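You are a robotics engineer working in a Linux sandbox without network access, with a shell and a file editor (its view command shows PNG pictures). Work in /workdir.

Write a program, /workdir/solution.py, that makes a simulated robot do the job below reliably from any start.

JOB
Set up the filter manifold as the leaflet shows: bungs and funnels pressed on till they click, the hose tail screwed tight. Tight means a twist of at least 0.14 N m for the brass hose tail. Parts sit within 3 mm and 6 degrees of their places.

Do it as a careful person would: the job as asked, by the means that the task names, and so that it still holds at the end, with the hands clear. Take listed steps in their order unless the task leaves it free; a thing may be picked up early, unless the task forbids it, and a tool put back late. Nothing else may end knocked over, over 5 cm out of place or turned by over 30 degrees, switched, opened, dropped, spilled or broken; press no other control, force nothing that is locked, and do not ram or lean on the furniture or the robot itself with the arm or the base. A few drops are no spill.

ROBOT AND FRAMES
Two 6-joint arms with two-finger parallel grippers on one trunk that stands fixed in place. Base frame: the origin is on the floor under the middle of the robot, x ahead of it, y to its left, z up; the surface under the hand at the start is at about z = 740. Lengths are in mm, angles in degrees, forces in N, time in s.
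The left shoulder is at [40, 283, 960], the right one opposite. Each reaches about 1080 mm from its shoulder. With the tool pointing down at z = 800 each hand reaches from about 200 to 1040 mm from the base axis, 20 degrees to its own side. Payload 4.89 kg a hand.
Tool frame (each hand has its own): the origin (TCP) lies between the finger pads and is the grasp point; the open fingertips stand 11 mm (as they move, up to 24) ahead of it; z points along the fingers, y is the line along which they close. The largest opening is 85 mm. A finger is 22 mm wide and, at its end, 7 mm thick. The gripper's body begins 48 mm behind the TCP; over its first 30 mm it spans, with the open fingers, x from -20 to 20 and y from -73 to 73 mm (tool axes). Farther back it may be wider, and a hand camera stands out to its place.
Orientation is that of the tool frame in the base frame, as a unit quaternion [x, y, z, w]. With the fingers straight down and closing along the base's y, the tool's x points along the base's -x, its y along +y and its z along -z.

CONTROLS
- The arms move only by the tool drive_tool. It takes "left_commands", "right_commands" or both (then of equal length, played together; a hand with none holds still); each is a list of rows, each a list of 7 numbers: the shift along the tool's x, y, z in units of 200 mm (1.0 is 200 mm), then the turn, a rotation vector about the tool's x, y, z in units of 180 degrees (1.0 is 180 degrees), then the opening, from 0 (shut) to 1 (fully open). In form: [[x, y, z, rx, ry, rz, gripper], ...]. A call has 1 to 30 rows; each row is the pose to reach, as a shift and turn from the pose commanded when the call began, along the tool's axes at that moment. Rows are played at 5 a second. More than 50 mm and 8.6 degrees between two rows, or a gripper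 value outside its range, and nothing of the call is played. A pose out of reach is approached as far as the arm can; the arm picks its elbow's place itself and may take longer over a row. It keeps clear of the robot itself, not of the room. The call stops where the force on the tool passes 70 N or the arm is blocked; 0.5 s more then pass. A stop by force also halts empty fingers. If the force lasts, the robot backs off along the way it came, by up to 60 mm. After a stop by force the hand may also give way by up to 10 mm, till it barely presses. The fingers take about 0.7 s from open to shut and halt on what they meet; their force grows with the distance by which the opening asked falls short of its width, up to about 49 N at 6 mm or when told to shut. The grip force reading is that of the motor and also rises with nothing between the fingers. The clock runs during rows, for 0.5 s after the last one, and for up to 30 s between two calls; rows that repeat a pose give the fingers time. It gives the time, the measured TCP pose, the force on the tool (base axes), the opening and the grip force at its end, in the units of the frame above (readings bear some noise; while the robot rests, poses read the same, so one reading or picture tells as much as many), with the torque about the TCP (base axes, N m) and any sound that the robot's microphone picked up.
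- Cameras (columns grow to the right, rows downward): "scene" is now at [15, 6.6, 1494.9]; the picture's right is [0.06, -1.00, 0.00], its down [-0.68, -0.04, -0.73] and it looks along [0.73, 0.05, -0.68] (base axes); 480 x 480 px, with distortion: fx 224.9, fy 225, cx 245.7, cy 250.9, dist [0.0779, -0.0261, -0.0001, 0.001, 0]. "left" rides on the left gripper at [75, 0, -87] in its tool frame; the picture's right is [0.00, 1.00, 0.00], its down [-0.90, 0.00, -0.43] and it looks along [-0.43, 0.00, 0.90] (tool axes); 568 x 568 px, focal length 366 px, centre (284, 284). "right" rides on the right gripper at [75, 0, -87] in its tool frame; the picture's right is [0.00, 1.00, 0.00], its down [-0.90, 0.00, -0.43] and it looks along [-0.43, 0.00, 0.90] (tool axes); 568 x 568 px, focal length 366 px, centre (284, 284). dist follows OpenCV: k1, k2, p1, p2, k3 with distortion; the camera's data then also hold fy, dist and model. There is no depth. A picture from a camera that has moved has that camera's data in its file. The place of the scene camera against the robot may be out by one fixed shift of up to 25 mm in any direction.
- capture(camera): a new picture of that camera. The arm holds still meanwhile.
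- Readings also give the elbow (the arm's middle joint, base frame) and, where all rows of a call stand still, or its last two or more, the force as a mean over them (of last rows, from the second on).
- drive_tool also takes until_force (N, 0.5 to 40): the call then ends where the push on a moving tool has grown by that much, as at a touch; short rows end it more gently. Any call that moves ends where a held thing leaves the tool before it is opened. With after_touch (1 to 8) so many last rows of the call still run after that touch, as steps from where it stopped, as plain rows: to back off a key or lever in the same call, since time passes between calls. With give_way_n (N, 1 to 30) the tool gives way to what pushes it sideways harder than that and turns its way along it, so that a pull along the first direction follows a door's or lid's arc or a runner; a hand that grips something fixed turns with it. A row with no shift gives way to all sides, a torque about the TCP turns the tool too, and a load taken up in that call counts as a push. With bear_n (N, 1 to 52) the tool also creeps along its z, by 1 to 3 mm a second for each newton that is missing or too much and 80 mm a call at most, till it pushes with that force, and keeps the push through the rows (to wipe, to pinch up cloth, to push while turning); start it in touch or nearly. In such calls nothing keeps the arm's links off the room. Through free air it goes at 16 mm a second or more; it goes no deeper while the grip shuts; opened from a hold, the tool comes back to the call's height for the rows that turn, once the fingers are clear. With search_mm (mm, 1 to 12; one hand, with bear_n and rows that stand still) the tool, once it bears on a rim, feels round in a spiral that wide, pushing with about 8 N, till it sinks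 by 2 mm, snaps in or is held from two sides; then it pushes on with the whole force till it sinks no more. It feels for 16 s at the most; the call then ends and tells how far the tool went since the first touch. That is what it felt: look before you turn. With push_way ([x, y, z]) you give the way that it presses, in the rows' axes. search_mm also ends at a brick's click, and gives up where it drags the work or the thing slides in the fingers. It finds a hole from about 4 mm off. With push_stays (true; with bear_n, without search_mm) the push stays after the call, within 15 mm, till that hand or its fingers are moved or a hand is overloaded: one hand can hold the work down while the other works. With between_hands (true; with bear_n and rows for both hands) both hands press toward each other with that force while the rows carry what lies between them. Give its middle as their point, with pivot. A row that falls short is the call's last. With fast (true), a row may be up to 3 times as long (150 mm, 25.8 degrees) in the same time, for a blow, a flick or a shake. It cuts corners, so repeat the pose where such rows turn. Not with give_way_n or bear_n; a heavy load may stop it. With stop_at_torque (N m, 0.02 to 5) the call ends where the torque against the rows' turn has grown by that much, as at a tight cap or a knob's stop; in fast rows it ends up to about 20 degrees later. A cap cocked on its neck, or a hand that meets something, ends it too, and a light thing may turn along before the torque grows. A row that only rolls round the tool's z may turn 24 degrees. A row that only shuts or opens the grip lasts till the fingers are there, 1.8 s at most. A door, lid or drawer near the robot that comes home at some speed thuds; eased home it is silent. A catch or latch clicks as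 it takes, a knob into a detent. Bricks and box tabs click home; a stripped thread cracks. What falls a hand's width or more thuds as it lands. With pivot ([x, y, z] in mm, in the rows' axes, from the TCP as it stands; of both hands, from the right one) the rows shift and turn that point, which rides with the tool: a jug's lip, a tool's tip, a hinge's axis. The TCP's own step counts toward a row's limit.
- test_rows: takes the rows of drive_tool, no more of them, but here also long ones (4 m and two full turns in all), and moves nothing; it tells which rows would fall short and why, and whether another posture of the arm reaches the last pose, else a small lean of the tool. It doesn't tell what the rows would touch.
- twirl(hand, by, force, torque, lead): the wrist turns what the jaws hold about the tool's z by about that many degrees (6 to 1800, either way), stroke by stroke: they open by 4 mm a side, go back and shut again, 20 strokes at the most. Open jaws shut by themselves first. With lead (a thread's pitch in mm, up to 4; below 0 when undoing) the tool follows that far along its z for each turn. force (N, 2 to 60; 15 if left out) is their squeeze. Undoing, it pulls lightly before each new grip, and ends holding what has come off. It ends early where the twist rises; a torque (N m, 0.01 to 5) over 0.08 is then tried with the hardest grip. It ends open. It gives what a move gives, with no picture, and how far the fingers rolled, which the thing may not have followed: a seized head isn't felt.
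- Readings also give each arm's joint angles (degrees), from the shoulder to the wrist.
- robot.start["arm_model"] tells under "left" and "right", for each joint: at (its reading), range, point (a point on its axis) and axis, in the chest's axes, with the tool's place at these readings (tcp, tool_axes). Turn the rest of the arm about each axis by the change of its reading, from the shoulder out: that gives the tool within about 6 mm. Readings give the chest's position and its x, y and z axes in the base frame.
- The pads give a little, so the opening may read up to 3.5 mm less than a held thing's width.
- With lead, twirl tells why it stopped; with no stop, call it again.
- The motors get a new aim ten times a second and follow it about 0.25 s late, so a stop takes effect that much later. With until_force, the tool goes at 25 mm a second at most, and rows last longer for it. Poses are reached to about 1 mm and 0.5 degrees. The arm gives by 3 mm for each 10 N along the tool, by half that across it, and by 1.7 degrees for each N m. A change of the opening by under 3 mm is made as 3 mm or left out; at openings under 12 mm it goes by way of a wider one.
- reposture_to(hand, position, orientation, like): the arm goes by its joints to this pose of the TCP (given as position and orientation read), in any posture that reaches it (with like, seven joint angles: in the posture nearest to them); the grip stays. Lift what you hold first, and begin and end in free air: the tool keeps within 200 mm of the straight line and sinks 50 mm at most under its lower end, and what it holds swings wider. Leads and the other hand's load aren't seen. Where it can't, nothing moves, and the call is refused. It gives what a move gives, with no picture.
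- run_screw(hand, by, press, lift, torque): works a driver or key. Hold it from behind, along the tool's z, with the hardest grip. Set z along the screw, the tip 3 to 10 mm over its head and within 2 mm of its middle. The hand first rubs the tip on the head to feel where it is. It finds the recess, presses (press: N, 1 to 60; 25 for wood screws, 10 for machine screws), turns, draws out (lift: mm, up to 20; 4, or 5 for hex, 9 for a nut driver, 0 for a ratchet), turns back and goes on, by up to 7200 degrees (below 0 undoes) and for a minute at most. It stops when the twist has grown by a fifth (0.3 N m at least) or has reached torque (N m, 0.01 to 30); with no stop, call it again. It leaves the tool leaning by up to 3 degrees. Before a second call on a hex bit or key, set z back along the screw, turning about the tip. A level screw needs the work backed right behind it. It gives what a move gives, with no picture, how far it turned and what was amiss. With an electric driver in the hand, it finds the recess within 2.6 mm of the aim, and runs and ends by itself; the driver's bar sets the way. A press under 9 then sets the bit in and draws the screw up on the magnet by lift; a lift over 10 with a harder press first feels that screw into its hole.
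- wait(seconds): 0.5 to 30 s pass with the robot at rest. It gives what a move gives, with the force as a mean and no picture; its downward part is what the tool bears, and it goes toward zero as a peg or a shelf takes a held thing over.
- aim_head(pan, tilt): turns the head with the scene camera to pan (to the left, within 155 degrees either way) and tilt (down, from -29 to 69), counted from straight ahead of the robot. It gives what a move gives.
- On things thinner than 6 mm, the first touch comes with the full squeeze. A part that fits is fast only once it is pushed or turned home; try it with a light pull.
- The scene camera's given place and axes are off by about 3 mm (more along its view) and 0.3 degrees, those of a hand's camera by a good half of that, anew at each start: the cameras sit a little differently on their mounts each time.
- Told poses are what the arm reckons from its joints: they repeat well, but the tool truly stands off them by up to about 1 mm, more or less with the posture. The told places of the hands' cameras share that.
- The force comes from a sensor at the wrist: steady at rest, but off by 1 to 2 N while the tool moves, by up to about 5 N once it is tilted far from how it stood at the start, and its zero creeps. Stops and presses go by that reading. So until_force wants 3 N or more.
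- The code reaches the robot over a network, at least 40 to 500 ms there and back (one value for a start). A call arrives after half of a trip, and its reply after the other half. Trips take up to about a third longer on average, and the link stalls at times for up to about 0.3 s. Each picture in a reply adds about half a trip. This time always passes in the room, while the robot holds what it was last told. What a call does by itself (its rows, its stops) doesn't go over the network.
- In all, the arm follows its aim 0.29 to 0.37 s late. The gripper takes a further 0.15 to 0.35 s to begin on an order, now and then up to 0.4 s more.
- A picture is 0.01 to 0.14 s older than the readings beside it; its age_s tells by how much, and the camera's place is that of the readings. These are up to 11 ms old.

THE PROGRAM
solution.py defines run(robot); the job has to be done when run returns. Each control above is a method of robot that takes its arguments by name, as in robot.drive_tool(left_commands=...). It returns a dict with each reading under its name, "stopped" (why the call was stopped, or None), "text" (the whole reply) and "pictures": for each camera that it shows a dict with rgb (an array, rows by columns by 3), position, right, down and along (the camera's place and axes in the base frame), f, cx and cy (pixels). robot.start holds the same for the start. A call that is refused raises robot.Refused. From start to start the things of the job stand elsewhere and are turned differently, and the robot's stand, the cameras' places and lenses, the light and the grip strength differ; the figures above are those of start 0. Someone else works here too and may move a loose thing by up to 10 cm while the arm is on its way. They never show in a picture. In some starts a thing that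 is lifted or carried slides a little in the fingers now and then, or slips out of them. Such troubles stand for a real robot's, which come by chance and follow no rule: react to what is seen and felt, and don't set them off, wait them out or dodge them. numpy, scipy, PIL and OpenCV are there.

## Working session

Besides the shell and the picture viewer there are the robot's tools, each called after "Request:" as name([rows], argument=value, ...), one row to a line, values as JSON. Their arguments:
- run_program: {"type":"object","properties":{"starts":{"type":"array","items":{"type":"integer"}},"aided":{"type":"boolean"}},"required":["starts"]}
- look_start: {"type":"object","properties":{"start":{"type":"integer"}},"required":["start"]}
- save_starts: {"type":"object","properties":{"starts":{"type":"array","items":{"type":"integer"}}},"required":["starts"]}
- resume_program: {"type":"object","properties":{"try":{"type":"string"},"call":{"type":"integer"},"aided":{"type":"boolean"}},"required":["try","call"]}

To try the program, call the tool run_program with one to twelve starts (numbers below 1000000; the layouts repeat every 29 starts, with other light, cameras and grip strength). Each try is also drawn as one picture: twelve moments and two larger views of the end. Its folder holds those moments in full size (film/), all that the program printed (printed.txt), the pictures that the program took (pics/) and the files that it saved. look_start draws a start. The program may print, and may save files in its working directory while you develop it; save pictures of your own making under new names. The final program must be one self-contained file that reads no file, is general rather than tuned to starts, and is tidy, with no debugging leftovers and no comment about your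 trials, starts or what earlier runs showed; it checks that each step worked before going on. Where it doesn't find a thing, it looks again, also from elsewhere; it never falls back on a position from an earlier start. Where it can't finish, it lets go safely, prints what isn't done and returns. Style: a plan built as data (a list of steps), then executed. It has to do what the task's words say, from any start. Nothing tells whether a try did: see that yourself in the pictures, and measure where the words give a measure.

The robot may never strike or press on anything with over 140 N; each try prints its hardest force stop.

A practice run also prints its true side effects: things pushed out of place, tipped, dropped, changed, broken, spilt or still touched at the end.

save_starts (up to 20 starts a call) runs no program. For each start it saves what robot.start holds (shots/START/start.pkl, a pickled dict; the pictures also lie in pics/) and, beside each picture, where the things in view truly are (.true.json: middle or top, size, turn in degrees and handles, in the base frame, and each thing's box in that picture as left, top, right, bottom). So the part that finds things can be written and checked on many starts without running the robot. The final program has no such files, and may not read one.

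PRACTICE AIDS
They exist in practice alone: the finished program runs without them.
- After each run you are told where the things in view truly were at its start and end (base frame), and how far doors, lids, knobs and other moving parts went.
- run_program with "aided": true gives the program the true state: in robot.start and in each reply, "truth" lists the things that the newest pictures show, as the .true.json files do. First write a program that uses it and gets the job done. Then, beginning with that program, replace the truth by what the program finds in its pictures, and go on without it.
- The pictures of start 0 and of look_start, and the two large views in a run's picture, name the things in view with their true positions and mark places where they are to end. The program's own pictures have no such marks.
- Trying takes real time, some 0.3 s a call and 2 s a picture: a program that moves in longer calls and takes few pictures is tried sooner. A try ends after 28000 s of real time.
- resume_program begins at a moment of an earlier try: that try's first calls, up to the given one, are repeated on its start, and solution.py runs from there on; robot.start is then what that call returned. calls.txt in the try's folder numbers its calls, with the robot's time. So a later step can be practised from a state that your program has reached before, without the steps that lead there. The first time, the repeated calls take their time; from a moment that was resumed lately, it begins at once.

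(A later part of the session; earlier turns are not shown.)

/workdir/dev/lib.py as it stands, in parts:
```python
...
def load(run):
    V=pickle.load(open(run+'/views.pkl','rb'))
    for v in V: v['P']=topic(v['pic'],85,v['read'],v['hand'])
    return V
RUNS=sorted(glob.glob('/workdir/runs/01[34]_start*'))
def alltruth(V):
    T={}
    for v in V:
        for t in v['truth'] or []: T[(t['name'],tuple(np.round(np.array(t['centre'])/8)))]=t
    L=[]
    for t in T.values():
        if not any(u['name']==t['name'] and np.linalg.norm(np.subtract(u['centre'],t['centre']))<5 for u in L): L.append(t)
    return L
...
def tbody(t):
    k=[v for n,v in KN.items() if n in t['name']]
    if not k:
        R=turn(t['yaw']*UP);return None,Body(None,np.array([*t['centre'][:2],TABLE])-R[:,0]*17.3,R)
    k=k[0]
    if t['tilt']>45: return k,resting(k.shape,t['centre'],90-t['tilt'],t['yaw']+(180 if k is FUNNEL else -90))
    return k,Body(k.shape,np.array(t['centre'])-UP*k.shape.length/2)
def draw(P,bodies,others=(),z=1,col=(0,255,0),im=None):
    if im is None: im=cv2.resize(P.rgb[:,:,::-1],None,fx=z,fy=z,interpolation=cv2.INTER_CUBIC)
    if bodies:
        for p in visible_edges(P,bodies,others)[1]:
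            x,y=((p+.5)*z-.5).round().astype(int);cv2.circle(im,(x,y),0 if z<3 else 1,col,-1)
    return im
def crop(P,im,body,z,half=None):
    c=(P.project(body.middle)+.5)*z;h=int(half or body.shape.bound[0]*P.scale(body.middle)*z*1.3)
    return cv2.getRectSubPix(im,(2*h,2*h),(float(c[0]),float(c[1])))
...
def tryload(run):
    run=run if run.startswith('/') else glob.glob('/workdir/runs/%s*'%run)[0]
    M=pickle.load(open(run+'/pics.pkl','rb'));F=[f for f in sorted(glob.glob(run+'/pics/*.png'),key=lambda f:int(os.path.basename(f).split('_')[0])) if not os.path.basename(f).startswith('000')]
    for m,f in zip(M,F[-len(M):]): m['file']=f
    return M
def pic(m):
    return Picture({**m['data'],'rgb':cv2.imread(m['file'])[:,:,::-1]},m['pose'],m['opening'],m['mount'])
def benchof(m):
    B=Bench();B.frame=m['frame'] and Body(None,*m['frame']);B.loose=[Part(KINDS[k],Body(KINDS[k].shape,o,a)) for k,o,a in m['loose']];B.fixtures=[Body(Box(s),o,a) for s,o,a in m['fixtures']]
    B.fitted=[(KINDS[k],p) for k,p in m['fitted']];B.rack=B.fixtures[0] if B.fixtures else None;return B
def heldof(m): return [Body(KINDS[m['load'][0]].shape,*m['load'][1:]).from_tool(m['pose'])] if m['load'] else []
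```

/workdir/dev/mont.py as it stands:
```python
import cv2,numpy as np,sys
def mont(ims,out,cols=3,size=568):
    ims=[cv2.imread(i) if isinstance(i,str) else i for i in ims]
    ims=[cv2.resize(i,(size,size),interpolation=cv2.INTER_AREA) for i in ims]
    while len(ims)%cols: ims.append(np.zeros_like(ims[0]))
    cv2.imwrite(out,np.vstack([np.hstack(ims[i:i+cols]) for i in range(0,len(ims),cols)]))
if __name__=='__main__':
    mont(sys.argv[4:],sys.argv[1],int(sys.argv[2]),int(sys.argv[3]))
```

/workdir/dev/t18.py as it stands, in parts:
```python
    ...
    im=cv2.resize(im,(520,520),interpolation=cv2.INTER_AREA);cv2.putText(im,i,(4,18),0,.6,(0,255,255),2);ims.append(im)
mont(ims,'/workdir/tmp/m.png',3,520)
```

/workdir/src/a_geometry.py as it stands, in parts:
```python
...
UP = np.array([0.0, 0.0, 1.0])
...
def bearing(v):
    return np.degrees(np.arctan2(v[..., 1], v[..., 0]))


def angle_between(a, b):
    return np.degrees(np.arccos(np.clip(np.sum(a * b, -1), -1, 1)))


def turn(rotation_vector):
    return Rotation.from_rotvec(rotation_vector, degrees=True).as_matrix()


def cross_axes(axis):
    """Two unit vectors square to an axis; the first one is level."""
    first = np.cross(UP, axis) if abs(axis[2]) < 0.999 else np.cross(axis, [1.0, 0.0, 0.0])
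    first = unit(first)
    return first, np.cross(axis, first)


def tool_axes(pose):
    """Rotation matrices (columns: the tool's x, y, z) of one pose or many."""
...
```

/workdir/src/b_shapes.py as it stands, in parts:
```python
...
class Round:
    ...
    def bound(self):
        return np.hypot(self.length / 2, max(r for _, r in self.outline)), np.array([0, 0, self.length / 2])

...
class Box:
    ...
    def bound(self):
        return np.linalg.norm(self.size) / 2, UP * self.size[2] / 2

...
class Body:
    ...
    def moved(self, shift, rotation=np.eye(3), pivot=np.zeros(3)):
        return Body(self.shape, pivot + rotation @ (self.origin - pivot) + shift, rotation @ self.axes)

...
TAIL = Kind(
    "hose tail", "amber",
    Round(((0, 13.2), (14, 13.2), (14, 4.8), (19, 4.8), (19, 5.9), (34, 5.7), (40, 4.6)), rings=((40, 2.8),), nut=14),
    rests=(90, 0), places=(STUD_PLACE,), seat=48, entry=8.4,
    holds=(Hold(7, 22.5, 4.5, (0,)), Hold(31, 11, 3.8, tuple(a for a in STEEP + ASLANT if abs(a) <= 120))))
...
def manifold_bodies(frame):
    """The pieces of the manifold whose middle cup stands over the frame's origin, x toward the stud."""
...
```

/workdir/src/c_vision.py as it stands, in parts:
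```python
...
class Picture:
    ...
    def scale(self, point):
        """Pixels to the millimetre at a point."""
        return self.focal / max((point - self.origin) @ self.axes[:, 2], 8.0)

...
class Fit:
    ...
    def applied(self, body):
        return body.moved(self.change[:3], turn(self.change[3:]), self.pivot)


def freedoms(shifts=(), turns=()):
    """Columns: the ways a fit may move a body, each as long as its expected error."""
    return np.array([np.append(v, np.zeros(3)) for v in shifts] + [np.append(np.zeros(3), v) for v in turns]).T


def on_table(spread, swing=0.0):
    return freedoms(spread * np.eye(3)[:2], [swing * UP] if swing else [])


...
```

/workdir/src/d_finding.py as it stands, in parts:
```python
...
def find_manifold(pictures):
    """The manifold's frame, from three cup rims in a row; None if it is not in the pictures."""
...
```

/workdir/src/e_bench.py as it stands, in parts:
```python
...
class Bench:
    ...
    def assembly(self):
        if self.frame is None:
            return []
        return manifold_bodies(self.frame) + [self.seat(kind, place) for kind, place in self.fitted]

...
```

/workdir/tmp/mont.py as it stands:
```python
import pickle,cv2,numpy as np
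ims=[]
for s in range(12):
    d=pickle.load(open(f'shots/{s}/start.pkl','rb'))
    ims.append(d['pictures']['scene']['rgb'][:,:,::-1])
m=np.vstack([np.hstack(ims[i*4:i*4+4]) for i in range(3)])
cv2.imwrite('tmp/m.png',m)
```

```bash
cd /workdir && for r in 018_start30 018_start36; do awk '/===== bung/{f=1} /===== filter/{f=0} /pick bung/{f=1} /pick filter/{f=0} f' runs/$r/log.txt | grep -E "insert|press|withdraw" | grep -v PICT | sed 's/  */ /g; s/{.*force.: /{/' | cut -c1-150 | head -24; echo; done
```

```text
 71 203.4 r move<travel<insert 8 [706.7 162.3 876.3 28.7 4.2 2.5] F [-0.7, 0.2, -0.1] o 34.0 g 9.8 
 73 205.0 r move<lower<insert 3 [705.5 162.4 859.5 28.6 4.7 2.5] F [-0.4, 0.4, -0.3] o 35.5 g 16.6 
 74 206.9 r feel<lower<insert 5 {7} [706.6 162.9 843.7 28.8 5.3 2.5] F [-0.9, -0.1, 1.2] o 35.5 g 17.2 the force on the tool changed by as much 
 75 208.7 r set_opening<let_go<withdraw 3 [706.7 162.9 843.8 28.8 5.3 2.5] F [-0.7, 0.1, 0.4] o 57.6 g 0.1 
 76 209.9 r move<withdraw<carry 2 [699.3 159.5 913.6 28.8 5.3 2.5] F [-1.0, 0.4, -0.7] o 57.6 g 0.1 
 77 211.6 r move<travel<press 1 [707.7 161.9 870.8 28.7 -0.3 -0.1] F [-0.3, -0.2, -0.3] o 12.4 g 0.2 
 78 213.4 r feel<press<carry 5 {5} [707.6 162.2 858.3 28.7 -0.3 -0.2] F [-0.8, 0.5, 0.9] o 12.4 g 0.0 the force on the tool changed by as much 
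 79 215.2 r push<press<carry 5 [707.6 162.3 858.1 28.4 0.2 0.1] F [-4.6, -2.8, 19.3] o 12.4 g 0.0 
 80 216.3 r push<press<carry 2 [707.6 162.3 858.1 28.4 0.3 0.1] F [-5.7, -3.7, 24.7] o 12.4 g 0.2 
 81 217.9 r push<press<carry 4 [707.5 162.3 858. 28.5 0.3 0.2] F [-8.0, -5.4, 36.7] o 12.4 g 1.8 
 82 219.1 r push<press<carry 2 [707.5 162.3 857.9 28.5 0.3 0.2] F [-9.2, -6.3, 41.9] o 12.8 g 1.5 
 83 220.5 r push<press<carry 3 [707. 162.1 856.9 28.4 0.3 0.1] F [-11.1, -7.6, 48.6] o 12.8 g 2.2 {'heard': 'snap'}
 84 221.7 r relax<push<press 2 [707. 161.9 857. 28.2 0.4 0.1] F [3.3, 2.5, 13.9] o 12.4 g 0.0 
 85 222.6 r relax<push<press 1 [706.4 161.2 856.8 28.4 0.2 0.1] F [0.2, 0.2, 3.4] o 12.4 g 0.3 
 86 224.9 r move<press<carry 4 [705.7 161.3 937.1 28.1 0.6 0. ] F [-0.4, -0.1, -0.4] o 55.9 g 0.0 
 95 237.6 r move<travel<insert 10 [704.5 58.5 875.4 28.7 0.1 -0.2] F [-0.1, 0.2, -0.5] o 34.3 g 9.3 
 97 239.2 r move<lower<insert 3 [704.1 58.5 858.8 28.7 0.2 0.3] F [-0.1, 0.0, -0.6] o 34.3 g 9.1 
 98 241.1 r feel<lower<insert 5 {7} [705.2 58.1 842.4 28.2 0.2 0.3] F [-0.2, 0.0, 0.6] o 35.5 g 16.2 the force on the tool changed by as much 
 99 243.1 r set_opening<let_go<withdraw 3 [705.2 58.1 842.4 28.2 0.2 0.3] F [-0.5, 0.1, 0.1] o 58.0 g 0.0 
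 100 244.2 r move<withdraw<carry 2 [704.7 57.9 912.3 28.2 0.2 0.3] F [-0.5, 0.3, -1.0] o 58.0 g 0.0 
 101 246.0 r move<travel<press 1 [705.5 57.5 871.4 28.6 -0.1 0.2] F [-0.3, 0.3, -0.2] o 11.6 g 0.0 
 102 247.7 r feel<press<carry 5 {5} [705.7 57.5 858.4 28.6 -0.1 0.2] F [-0.5, 0.3, 1.4] o 11.6 g 0.0 the force on the tool changed by as much 
 103 249.5 r push<press<carry 5 [705.4 57.4 856.8 28.6 0.2 0.1] F [-3.2, -2.9, 18.8] o 11.6 g 0.4 {'heard': 'snap'}
 104 250.5 r relax<push<press 1 [705.4 57.4 856.9 28.6 0.3 0.1] F [1.0, 0.0, 3.6] o 11.6 g 0.1 

 86 250.5 l move<travel<insert 8 [854.7 239.9 875.8 0.1 -0.3 -0. ] F [0.5, 0.1, -0.1] o 34.0 g 12.8 
 88 252.7 l move<lower<insert 3 [852.1 239.4 859.1 0.1 0.6 0.1] F [0.6, -0.1, 0.2] o 34.0 g 13.3 
 89 254.8 l feel<lower<insert 5 {7} [852.8 240.1 842.8 0.1 0.6 0.1] F [0.6, -0.8, 0.4] o 35.6 g 23.0 the force on the tool changed by as much 
 90 256.8 l set_opening<let_go<withdraw 3 [852.8 240.1 842.8 0.1 0.6 0.1] F [0.0, -0.3, -0.7] o 58.0 g 0.0 
 91 258.2 l move<withdraw<carry 2 [851.9 239.9 913.5 0.1 0.7 0. ] F [0.6, -0.3, -0.7] o 58.0 g 0.0 
 92 260.1 l move<travel<press 1 [853.2 238.4 870.9 0.5 -0.3 -0. ] F [0.5, 0.3, 0.4] o 12.0 g 0.1 
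 93 262.1 l feel<press<carry 5 {5} [853. 237.7 857.7 0.5 -0.3 -0. ] F [0.7, 0.0, 2.2] o 12.0 g 0.0 the force on the tool changed by as much 
 94 264.1 l push<press<carry 5 [853.3 237.4 856.5 0.3 0.1 0. ] F [-4.4, 0.5, 18.9] o 12.0 g 0.0 {'heard': 'snap'}
 95 265.3 l relax<push<press 1 [852.3 237.9 856.7 0.3 0.1 0. ] F [2.4, -0.7, 3.0] o 12.0 g 0.2 
 96 267.1 l move<press<carry 4 [851.7 237.9 936.2 0.5 0.3 0. ] F [0.4, 0.4, -0.7] o 56.4 g 0.0 
 105 282.0 l move<travel<insert 9 [853. 132.9 875.8 -9.8 0.1 0.1] F [0.0, -0.1, -0.5] o 33.6 g 10.5 
 107 284.2 l move<lower<insert 3 [853.1 135.2 858.8 -9.8 0.7 -0.4] F [0.0, 0.1, -1.0] o 33.6 g 11.0 
 108 286.6 l feel<lower<insert 5 {7} [853.9 134.3 841.8 -9.8 0.7 -0.3] F [0.9, -0.1, 0.8] o 34.8 g 17.9 the force on the tool changed by as much 
 109 288.8 l set_opening<let_go<withdraw 3 [852.9 134.2 841.9 -9.8 0.7 -0.3] F [0.8, -0.5, 0.3] o 58.0 g 0.0 
 110 290.2 l move<withdraw<carry 2 [852.3 134.2 911.7 -9.8 0.7 -0.3] F [0.3, 0.0, -0.3] o 58.0 g 0.0 
 111 292.4 l move<travel<press 1 [853.7 133.4 870.9 -9.8 -0.1 -0.2] F [0.6, 0.1, 0.1] o 12.0 g 0.0 
 112 294.4 l feel<press<carry 5 {5} [853.7 133.3 857.8 -9.8 -0.1 -0.2] F [0.3, -0.3, 1.3] o 12.0 g 0.0 the force on the tool changed by as much 
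 113 296.4 l push<press<carry 5 [854.2 133.1 857.6 -9.8 0.3 -0.1] F [-2.2, 0.2, 19.3] o 12.0 g 0.1 
 114 297.8 l push<press<carry 2 [854.2 133.4 857.6 -9.8 0.4 -0.3] F [-1.5, -0.6, 24.3] o 12.0 g 0.3 
 115 299.6 l push<press<carry 4 [854.2 133.1 857.3 -9.8 0.6 -0. ] F [-6.0, 2.2, 38.4] o 12.4 g 1.0 
 116 301.4 l push<press<carry 4 [854.2 133.1 856.4 -9.8 0.3 -0. ] F [-9.4, 2.3, 48.8] o 12.4 g 1.0 {'heard': 'snap'}
 117 302.9 l relax<push<press 2 [854.1 133.3 856.5 -9.8 0.7 -0.2] F [6.6, -2.3, 12.9] o 12.0 g 0.1 
 118 304.1 l relax<push<press 1 [853.5 133.2 856.6 -9.9 0.3 -0.1] F [3.6, 0.2, 4.7] o 12.0 g 0.1 
 119 305.3 l relax<push<press 1 [853.6 133.3 856.6 -9.8 0.1 -0.1] F [0.7, -0.1, 2.3] o 12.0 g 0.0 
```

```bash
cd /workdir && tail -n 62 runs/018_start30/log.txt | head -44 | sed 's/  */ /g' | cut -c1-200; echo; tail -n 52 runs/018_start32/log.txt | head -36 | sed 's/  */ /g' | cut -c1-200
```

```text
 260 498.4 l PICTURE 86 view<overview<search
 261 500.9 l move<travel<view 5 [ 626.4 277.9 1068. -45.2 -9.9 7.5] F [0.8, 0.7, 1.1] o 85.2 g 0.0 
 262 500.9 l PICTURE 87 view<overview<search
 263 504.3 l move<travel<park 10 [ 379.9 639.7 1079.7 -0.1 0.1 -0.1] F [0.2, 0.1, 0.1] o 85.2 g 0.1 
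 264 507.4 r move<travel<view 10 [ 627.3 -316.8 1068.9 45.2 -10.1 -7.3] F [-0.5, 0.4, -0.7] o 84.8 g 0.0 
 265 507.4 r PICTURE 88 view<overview<search
 266 509.9 r move<travel<view 5 [ 839.7 -317.8 1069.9 44.9 0.1 -7.5] F [-0.7, 0.5, 0.0] o 84.8 g 0.0 
 267 509.9 r PICTURE 89 view<overview<search
 268 512.3 r move<travel<view 6 [ 811.2 -57.3 1067.4 44.8 4.7 -7.9] F [0.0, 0.7, -0.3] o 84.8 g 0.1 
 269 512.3 r PICTURE 90 view<overview<search
 270 514.6 r move<travel<view 5 [ 626.7 -57.8 1068.1 45.1 -9.7 -7.5] F [0.2, 0.6, -0.3] o 84.8 g 0.0 
 271 514.6 r PICTURE 91 view<overview<search
 271 514.6 --- pick funnel [599.2 65.9 766.9] [-0.7 -0.7 0. ] right 40 [592.2 58.8 771.3 45.1 30.6 30.6] [ 578.6 -232.9 784.1 30. -39. -22.5] False
 272 518.2 r move<travel<pick 8 [558.1 25.3 822.4 45. 30.5 30.7] F [-0.6, 0.9, 1.0] o 76.0 g 0.1 
 273 518.2 r PICTURE 92 pick<carry<install
 273 518.2 confirm funnel [599.2 65.9 766.9] False sup 0.24 n 423 ch [ 0.6 -2. 0. 0. 0. 0.4] ERR [-0.8 -0.1 -0.1] tilt 88.3 true 88
 274 524.1 r move<travel<park 22 [ 394.2 -605.5 1059.6 0.1 -0. 0.5] F [-0.5, 1.0, -0.2] o 76.0 g 0.0 
 275 525.5 r move<travel<park 3 [ 379.5 -640.4 1078.6 0.1 -0. 0.2] F [-0.4, 1.0, -0.4] o 76.0 g 0.1 
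 276 527.8 l move<travel<view 7 [ 627.7 537.3 1067.9 -44.8 -10. 7.4] F [0.5, 0.7, 0.7] o 85.2 g 0.0 
 277 527.8 l PICTURE 93 view<overview<search
 278 530.6 l move<travel<view 6 [ 868.4 537.6 1070.2 -45.2 -5.1 7.5] F [0.0, 0.1, 0.3] o 85.2 g 0.1 
 279 530.6 l PICTURE 94 view<overview<search
 280 533.3 l move<travel<view 6 [ 840.3 277.5 1069.8 -44.8 0.2 7.4] F [0.3, 0.4, 0.3] o 85.2 g 0.0 
 281 533.3 l PICTURE 95 view<overview<search
 282 535.8 l move<travel<view 5 [ 626.7 277.6 1068.3 -45.1 -10. 7.4] F [0.2, 0.8, 0.8] o 85.2 g 0.0 
 283 535.8 l PICTURE 96 view<overview<search
 284 539.1 l move<travel<park 10 [ 379.9 639.6 1081.4 -0.1 -0.1 0. ] F [0.9, 0.3, -0.5] o 85.2 g 0.1 
 285 542.0 r move<travel<view 10 [ 627.9 -317. 1067.5 45.1 -10.1 -7.5] F [0.0, 0.6, -0.3] o 84.8 g 0.1 
 286 542.0 r PICTURE 97 view<overview<search
 287 544.4 r move<travel<view 5 [ 839.7 -317.5 1069.7 44.6 -0.1 -7.5] F [-0.3, 0.5, 0.1] o 84.8 g 0.0 
 288 544.4 r PICTURE 98 view<overview<search
 289 547.2 r move<travel<view 6 [ 810.6 -57.9 1067.4 45.2 5.1 -7.6] F [-0.3, 0.5, 0.2] o 84.8 g 0.1 
 290 547.2 r PICTURE 99 view<overview<search
 291 549.4 r move<travel<view 5 [ 626.9 -57.8 1068.8 45. -10. -7.5] F [0.5, 0.6, -0.5] o 84.8 g 0.0 
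 292 549.4 r PICTURE 100 view<overview<search
 292 549.4 --- pick funnel [599. 65.8 766.9] [-0.7 -0.7 0. ] right 40 [591.9 58.7 771.3 45. 30.6 30.6] [ 578.6 -232.9 784.1 30. -39. -22.5] False
 293 553.2 r move<travel<pick 8 [558.4 24.4 821.6 45. 30.6 30.6] F [-0.7, 0.7, 1.0] o 76.0 g 0.1 
 294 553.2 r PICTURE 101 pick<carry<install
 294 553.2 confirm funnel [600.4 65.2 766.9] True sup 0.23 n 424 ch [ 0.2 -1.9 0. 0. 0. 0.2] ERR [ 0.4 -0.8 -0.1] tilt 88.3 true 88
 295 557.6 r feel<pick<carry 15 {'until_force': 8} [593.1 58.7 771.1 45.1 30.7 30.8] F [-1.1, 1.3, 0.7] o 76.0 g 0.1 
 296 557.6 r PICTURE 102 pick<carry<install
 296 557.6 confirm funnel [600.4 65.2 766.9] False sup 0.21 n 423 ch [ 2.5 -1.9 0. 0. 0. -0.6] ERR [ 0.4 -0.8 -0.1] tilt 88.3 true 88
 296 557.6 !!!!! Trouble the funnel is not between the fingers
 296 557.6 Traceback (most recent call last):

 40 89.1 lower to [860.3 -55.3 770.3 0.6 9.7 -9.9]
 41 91.0 l move<lower<set_down 3 [860.3 -55.7 782.8 0.5 9.7 -9.7] F [-0.5, 0.3, -1.1] o 10.8 g 59.7 
 42 92.8 l feel<lower<set_down 5 {'until_force': 4} [860.1 -54.9 772.6 1. 10. -10. ] F [-1.1, 0.6, 0.2] o 10.8 g 59.8 the force on the tool changed by as much 
 42 92.8 lowered: off [-0.2 0.4 2.3 0.4 0.3 -0.1]
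 43 95.0 l set_opening<let_go<withdraw 3 [860.1 -54.9 772.5 1. 10. -10. ] F [-0.9, 1.0, -0.4] o 33.6 g 0.0 
 44 96.2 l move<withdraw<set_down 2 [848.5 -42.8 839.9 1. 10. -10.1] F [-0.4, 0.5, -1.1] o 33.6 g 0.1 
 45 96.2 l PICTURE 18 set_down<carry<install
 45 96.2 confirm hose tail [875. -60. 751.4] False sup 0.27 n 136 ch [-3.1 -3.7 0. 0. 0. -0.1] 
 46 101.0 l move<travel<view 15 [ 630.3 538.1 1071.2 -45.3 -10.1 7.4] F [1.3, -0.4, 0.9] o 85.2 g 0.1 
 47 101.0 l PICTURE 19 view<overview<search
 48 103.6 l move<travel<view 6 [ 869.1 535.7 1071.1 -44.8 -5.2 7.9] F [0.3, -0.8, 0.8] o 85.2 g 0.1 
 49 103.6 l PICTURE 20 view<overview<search
 50 107.3 l move<travel<view 6 [ 839.3 280. 1068.5 -44.9 0.1 7.4] F [0.4, -0.3, -0.1] o 85.2 g 0.0 
 51 107.3 l PICTURE 21 view<overview<search
 52 110.9 l move<travel<view 5 [ 629.1 275.7 1068.8 -45.1 -10.1 7.4] F [0.5, -0.5, 0.2] o 85.2 g 0.1 
 53 110.9 l PICTURE 22 view<overview<search
 54 114.5 l move<travel<park 10 [ 379. 639.4 1081.6 0.1 0.3 0. ] F [0.1, -0.2, 0.0] o 85.2 g 0.1 
 55 117.5 r move<travel<view 10 [ 627.5 -316.9 1069.4 45.1 -9.9 -7.6] F [-0.5, 0.4, -0.6] o 85.2 g 0.1 
 56 117.5 r PICTURE 23 view<overview<search
 57 120.4 r move<travel<view 5 [ 839.2 -317.8 1069.9 44.9 -0.1 -7.6] F [0.1, 0.5, -0.3] o 85.2 g 0.0 
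 58 120.4 r PICTURE 24 view<overview<search
 59 123.4 r move<travel<view 6 [ 811.1 -57. 1067.2 44.9 5.1 -7.5] F [0.4, 1.1, -0.2] o 85.2 g 0.1 
 60 123.4 r PICTURE 25 view<overview<search
 60 123.4 --- pick hose tail [871.6 -66. 751.4] [-1. -0. 0.] right 31 [846.2 -66.8 765.9 1.8 45. 1.4] [688.9 199.3 785.4 140. 34.5 -28.9] False
 61 127.0 r move<travel<pick 8 [796.4 -67.8 816.7 1.9 45.2 1.4] F [-0.1, 3.3, 0.4] o 32.8 g 0.1 
 62 127.0 r PICTURE 26 pick<carry<install
 62 127.0 confirm hose tail [869.6 -64.8 751.4] True sup 0.46 n 125 ch [-0. -0. 0. 0. 0. 0.1] 
 63 131.8 r feel<pick<carry 16 {'until_force': 8} [843.8 -64.5 765.5 -0.6 45. -0.1] F [-0.4, 3.6, 0.8] o 32.8 g 0.1 
 64 131.8 r PICTURE 27 pick<carry<install
 64 131.8 confirm hose tail [868.5 -64.9 751.4] True sup 0.36 n 177 ch [-1.1 -0.1 0. 0. 0. -3. ] 
 65 133.5 r move<pick<carry 1 [843.6 -62.7 766.7 -3.7 45. -3.1] F [0.7, 3.2, 0.5] o 32.8 g 0.1 
 66 135.1 r set_opening<pick<carry 3 [843.7 -63. 767. -3.7 45. -3.1] F [-0.2, 3.1, 0.4] o 0.0 g 48.3 the held thing left the tool; the comman 
 66 135.1 !!!!! Trouble the fingers closed on 0 mm, not on the hose tail
 66 135.1 Traceback (most recent call last):
 File "solution.py", line 1531, in run
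 try: _run(_Robot(robot))
```

```bash
cd /workdir && cat > dev/t19.py <<'EOF'
from lib import *
ims=[]
for a in sys.argv[1:]:
    r,i=a.split(':');m=tryload(r)[int(i)];P=pic(m);B=benchof(m);H=heldof(m)
    b=min(H+[p.body for p in B.loose]+B.assembly()[8:],key=lambda b:np.linalg.norm(b.middle-m['pose'][:3]-20*tool_axes(m['pose'])[:,2]))
    im=crop(P,draw(P,[b],z=3),b,3,half=b.shape.bound[0]*P.scale(b.middle)*3*1.6)
    im=cv2.resize(im,(500,500),interpolation=cv2.INTER_AREA);cv2.putText(im,a[-10:],(4,18),0,.6,(0,255,255),2);ims.append(im)
mont(ims,'/workdir/tmp/m.png',min(3,len(ims)),500)
EOF
python dev/t19.py 018_start30:92 018_start30:102 018_start32:17 018_start32:18 018_start32:26 018_start32:27; grep -E "pick|load|note" runs/018_start32/log.txt | head -12| sed 's/  */ /g' | cut -c1-200
```

```text
 31 63.9 --- pick hose tail [930.2 2.1 751.4] [-0.4 0.9 0. ] left 31 [921. 13.9 771.2 -66.4 13.2 -5. ] [860.5 -56.5 771.2 0.9 10.1 -9.9] False
 32 75.9 l move<travel<pick 21 [905.4 19.7 838.7 -66.5 13. -5.3] F [-0.6, 0.4, -0.7] o 33.2 g 0.2 
 33 75.9 l PICTURE 14 pick<carry<install
 34 80.7 l feel<pick<carry 15 {'until_force': 8} [920.6 14.3 770.6 -66.3 12.9 -4.9] F [-1.1, 0.6, -0.4] o 33.2 g 0.1 
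 35 80.7 l PICTURE 15 pick<carry<install
 36 83.2 l set_opening<pick<carry 3 [920.6 14.2 770.8 -66.3 12.9 -4.9] F [-0.9, 0.5, -0.3] o 10.8 g 59.1 
 37 83.2 l PICTURE 16 pick<carry<install
 37 83.2 note sup 0.56 n 93 ch [-1.1 -0.6 0. -0.1 0. 0.3] at [-0.4 -1.3 19.8] 
 38 85.0 l move<pick<carry 1 [921.2 14. 816.1 -66.5 13.3 -4.9] F [-0.5, 0.6, -1.0] o 10.8 g 59.3 
 40 89.1 load sup 0.44 n 95 ch [ 0. 0.4 -0.8 0. -0.3 0.1] 
 60 123.4 --- pick hose tail [871.6 -66. 751.4] [-1. -0. 0.] right 31 [846.2 -66.8 765.9 1.8 45. 1.4] [688.9 199.3 785.4 140. 34.5 -28.9] False
 61 127.0 r move<travel<pick 8 [796.4 -67.8 816.7 1.9 45.2 1.4] F [-0.1, 3.3, 0.4] o 32.8 g 0.1 
```

View /workdir/tmp/m.png

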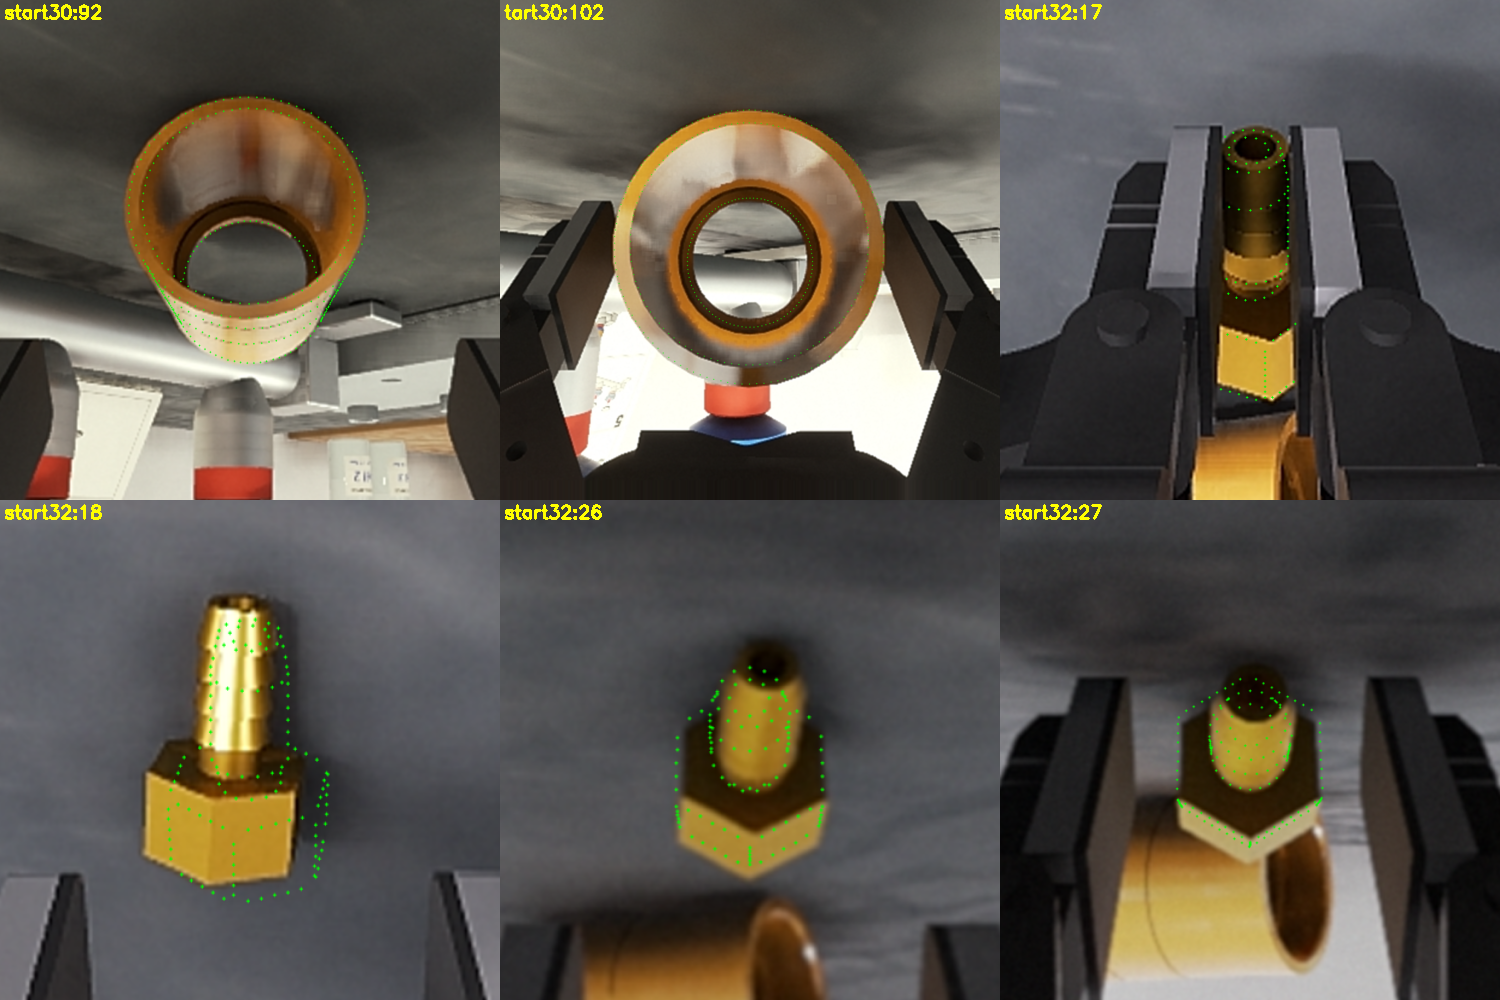

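```bash
cd /workdir && cat > dev/t20.py <<'EOF'
from lib import *
import json
seen=set()
for r in RUNS:
    V=pickle.load(open(r+'/views.pkl','rb'))
    for t in alltruth(V):
        if 'brass' in t['name']: print(r[-2:],t['centre'],t['tilt'],t['size'],t['foot_top_z'],end=' | ')
print()
M=tryload('018_start31');Ps=[pic(m) for m in M]
_f=fit
def fit(*a,**k):
    r=_f(*a,**k);print('fit',a[1][1].origin,'%.2f'%r.support,r.count,r.change);return r
print(find_manifold(Ps[:8]));print(find_manifold(Ps))
print([t for m in M for t in m['truth'] if 'manif' in t['name']][:1])
mont([cv2.resize(P.rgb[:,:,::-1],(380,380)) for P in Ps[:8]],'/workdir/tmp/m.png',4,380)
EOF
python dev/t20.py
```

```text
30 [616.0, -198.0, 751.0] 90 [26.0, 23.0, 40.0] [740.0, 763.0] | 36 [913.0, -308.0, 751.0] 90 [26.0, 23.0, 40.0] [740.0, 763.0] | 41 [615.0, -6.0, 751.0] 90 [26.0, 23.0, 40.0] [740.0, 763.0] | 
None
None
[{'name': 'steel manifold', 'centre': [734.0, 62.0, 779.0], 'size': [361.0, 120.0, 78.0], 'yaw': -95.0, 'tilt': 0, 'foot_top_z': [740.0, 818.0]}]
```

View /workdir/tmp/m.png

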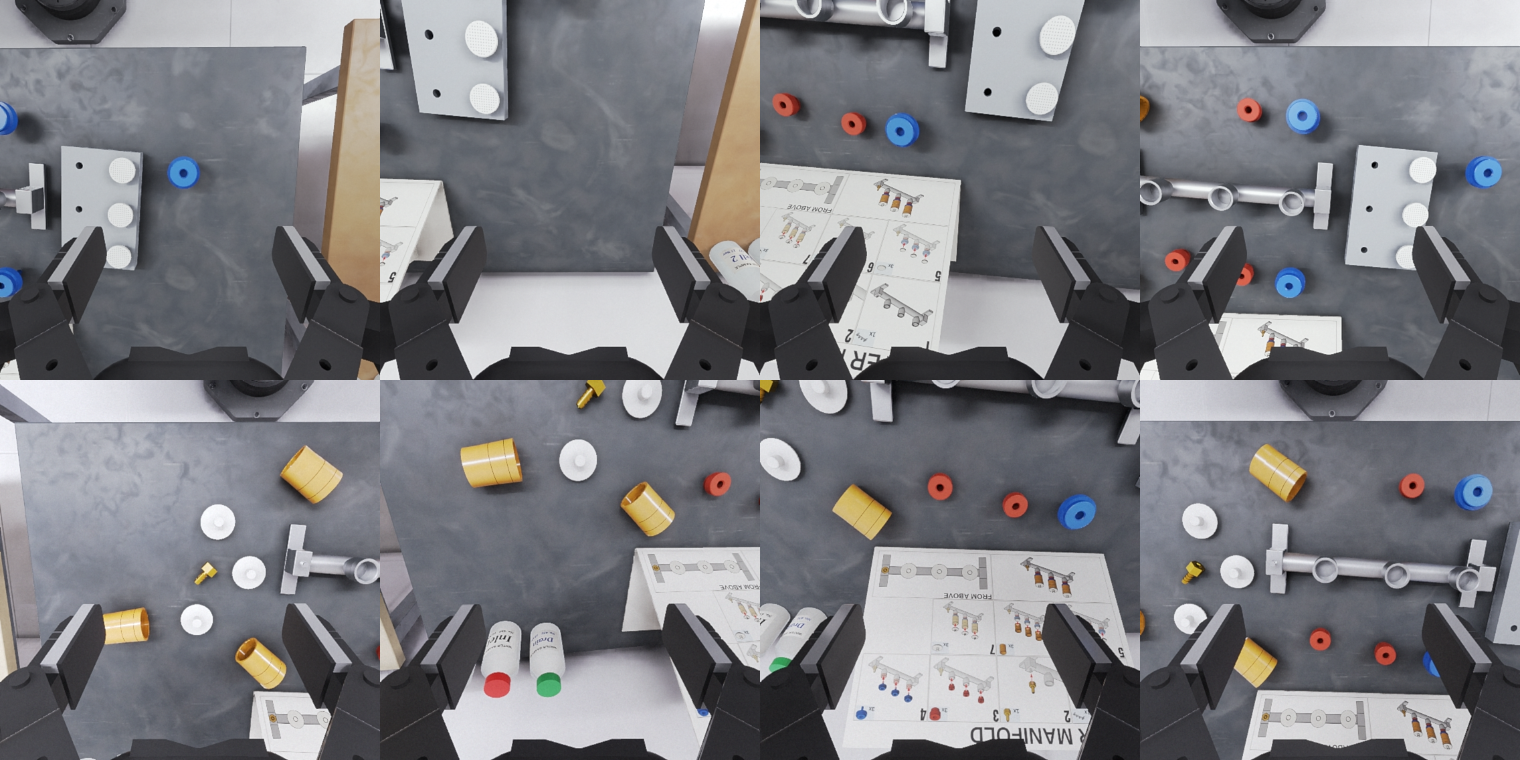

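```bash
cd /workdir && cat > dev/t20.py <<'EOF'
from lib import *
import lib
M=tryload('018_start31');Ps=[pic(m) for m in M]
_f=lib.fit
def fit(*a,**k):
    r=_f(*a,**k);print('fit',Ps.index(a[0]),a[1][1].origin,bearing(a[1][1].axes[:,0]).round(1),'%.2f'%r.support,r.count,r.change);return r
lib.fit=fit
print(find_manifold(Ps[:8]))
t=[t for m in M for t in m['truth'] if 'manif' in t['name']][0];fr=tbody(t)[1];print(fr.origin)
for i in (3,7):
    r=fit(Ps[i],manifold_bodies(fr),on_table(5.,2.),search=7.,pivot=fr.origin)
    im=draw(Ps[i],manifold_bodies(r.applied(fr)),z=3)
cv2.imwrite('/workdir/tmp/m.png',im[550:1100,400:1700])
EOF
python dev/t20.py
```

```text
fit 7 [733.   80.5 782. ] 84.0 0.22 592 [ 3.06 -2.98  0.    0.    0.    1.2 ]
fit 7 [733.   80.5 782. ] -96.0 0.32 576 [ 3.6  -1.81  0.    0.    0.    0.3 ]
fit 6 [859.   71.5 782. ] 79.5 0.11 633 [ 3.1  -4.54  0.    0.    0.   -0.5 ]
fit 6 [859.   71.5 782. ] -100.5 0.11 644 [ 3.07 -4.41  0.    0.    0.   -0.43]
fit 7 [734.5 -27.5 782. ] 93.0 0.17 569 [ 1.93  2.6   0.    0.    0.   -0.93]
fit 7 [734.5 -27.5 782. ] -87.0 0.15 566 [ 1.83  2.44  0.    0.    0.   -0.85]
None
[735.51  79.23 740.  ]
fit 3 [735.51  79.23 782.  ] -95.0 0.38 416 [-0.84 -1.31  0.    0.    0.    0.53]
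fit 7 [735.51  79.23 782.  ] -95.0 0.52 578 [-2.71  0.41  0.    0.    0.    0.57]
```

View /workdir/tmp/m.png

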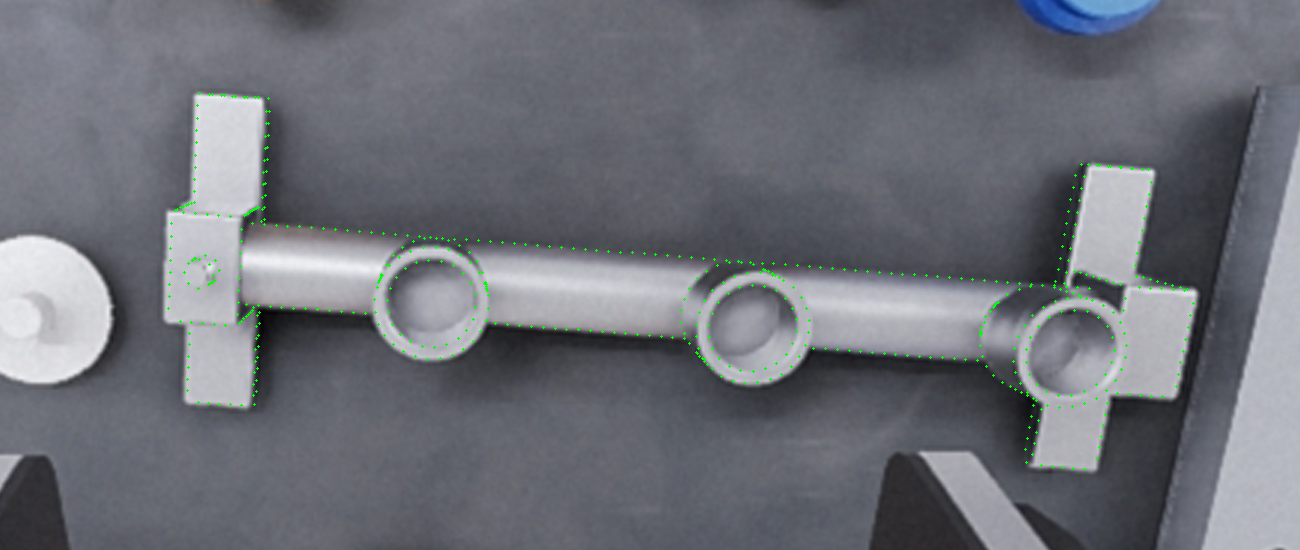

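```bash
cd /workdir && cat > dev/t21.py <<'EOF'
from lib import *
M=tryload('018_start32');ims=[]
for i in (14,18,26,27):
    m=M[i];P=pic(m);B=benchof(m);b0=min([p.body for p in B.loose if p.kind is TAIL],key=lambda b:np.linalg.norm(b.middle-m['pose'][:3]))
    res=[]
    for roll in (0,15,30,45):
      for pitch in (0,-8,8):
        for d in ((0,0,0),(-3,-3,0),(3,0,0),(-3,0,0)):
            g=b0.moved(np.array(d,float),turn(pitch*cross_axes(b0.axis)[0])@turn(roll*b0.axis),b0.middle)
            f=fit(P,[g],freedoms(np.diag([4,4,1.]),6*np.eye(3)),(),5.);res.append((f.support,f.applied(g)))
    res.sort(key=lambda r:-r[0]);s,b=res[0]
    print(i,'%.2f'%s,b.middle,'elev %.1f az %.1f'%(90-angle_between(b.axis,UP),bearing(b.axis)),'roll %.0f'%(angle_between(b.axes[:,0],-UP)%60),'was',b0.middle)
    im=crop(P,draw(P,[b],z=4),b,4);ims.append(cv2.resize(im,(380,380),interpolation=cv2.INTER_AREA))
mont(ims,'/workdir/tmp/m.png',4,380)
EOF
python dev/t21.py
```

```text
14 0.73 [929.78   2.07 751.12] elev -0.7 az 114.6 roll 1 was [930.22   2.14 751.43]
18 0.54 [871.86 -62.7  750.96] elev -11.9 az 176.1 roll 12 was [875.   -60.   751.43]
26 0.64 [870.86 -64.73 750.65] elev -12.0 az 178.0 roll 12 was [871.64 -65.96 751.43]
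27 0.57 [874.64 -64.77 751.23] elev 4.6 az 179.0 roll 59 was [869.64 -64.82 751.43]
```

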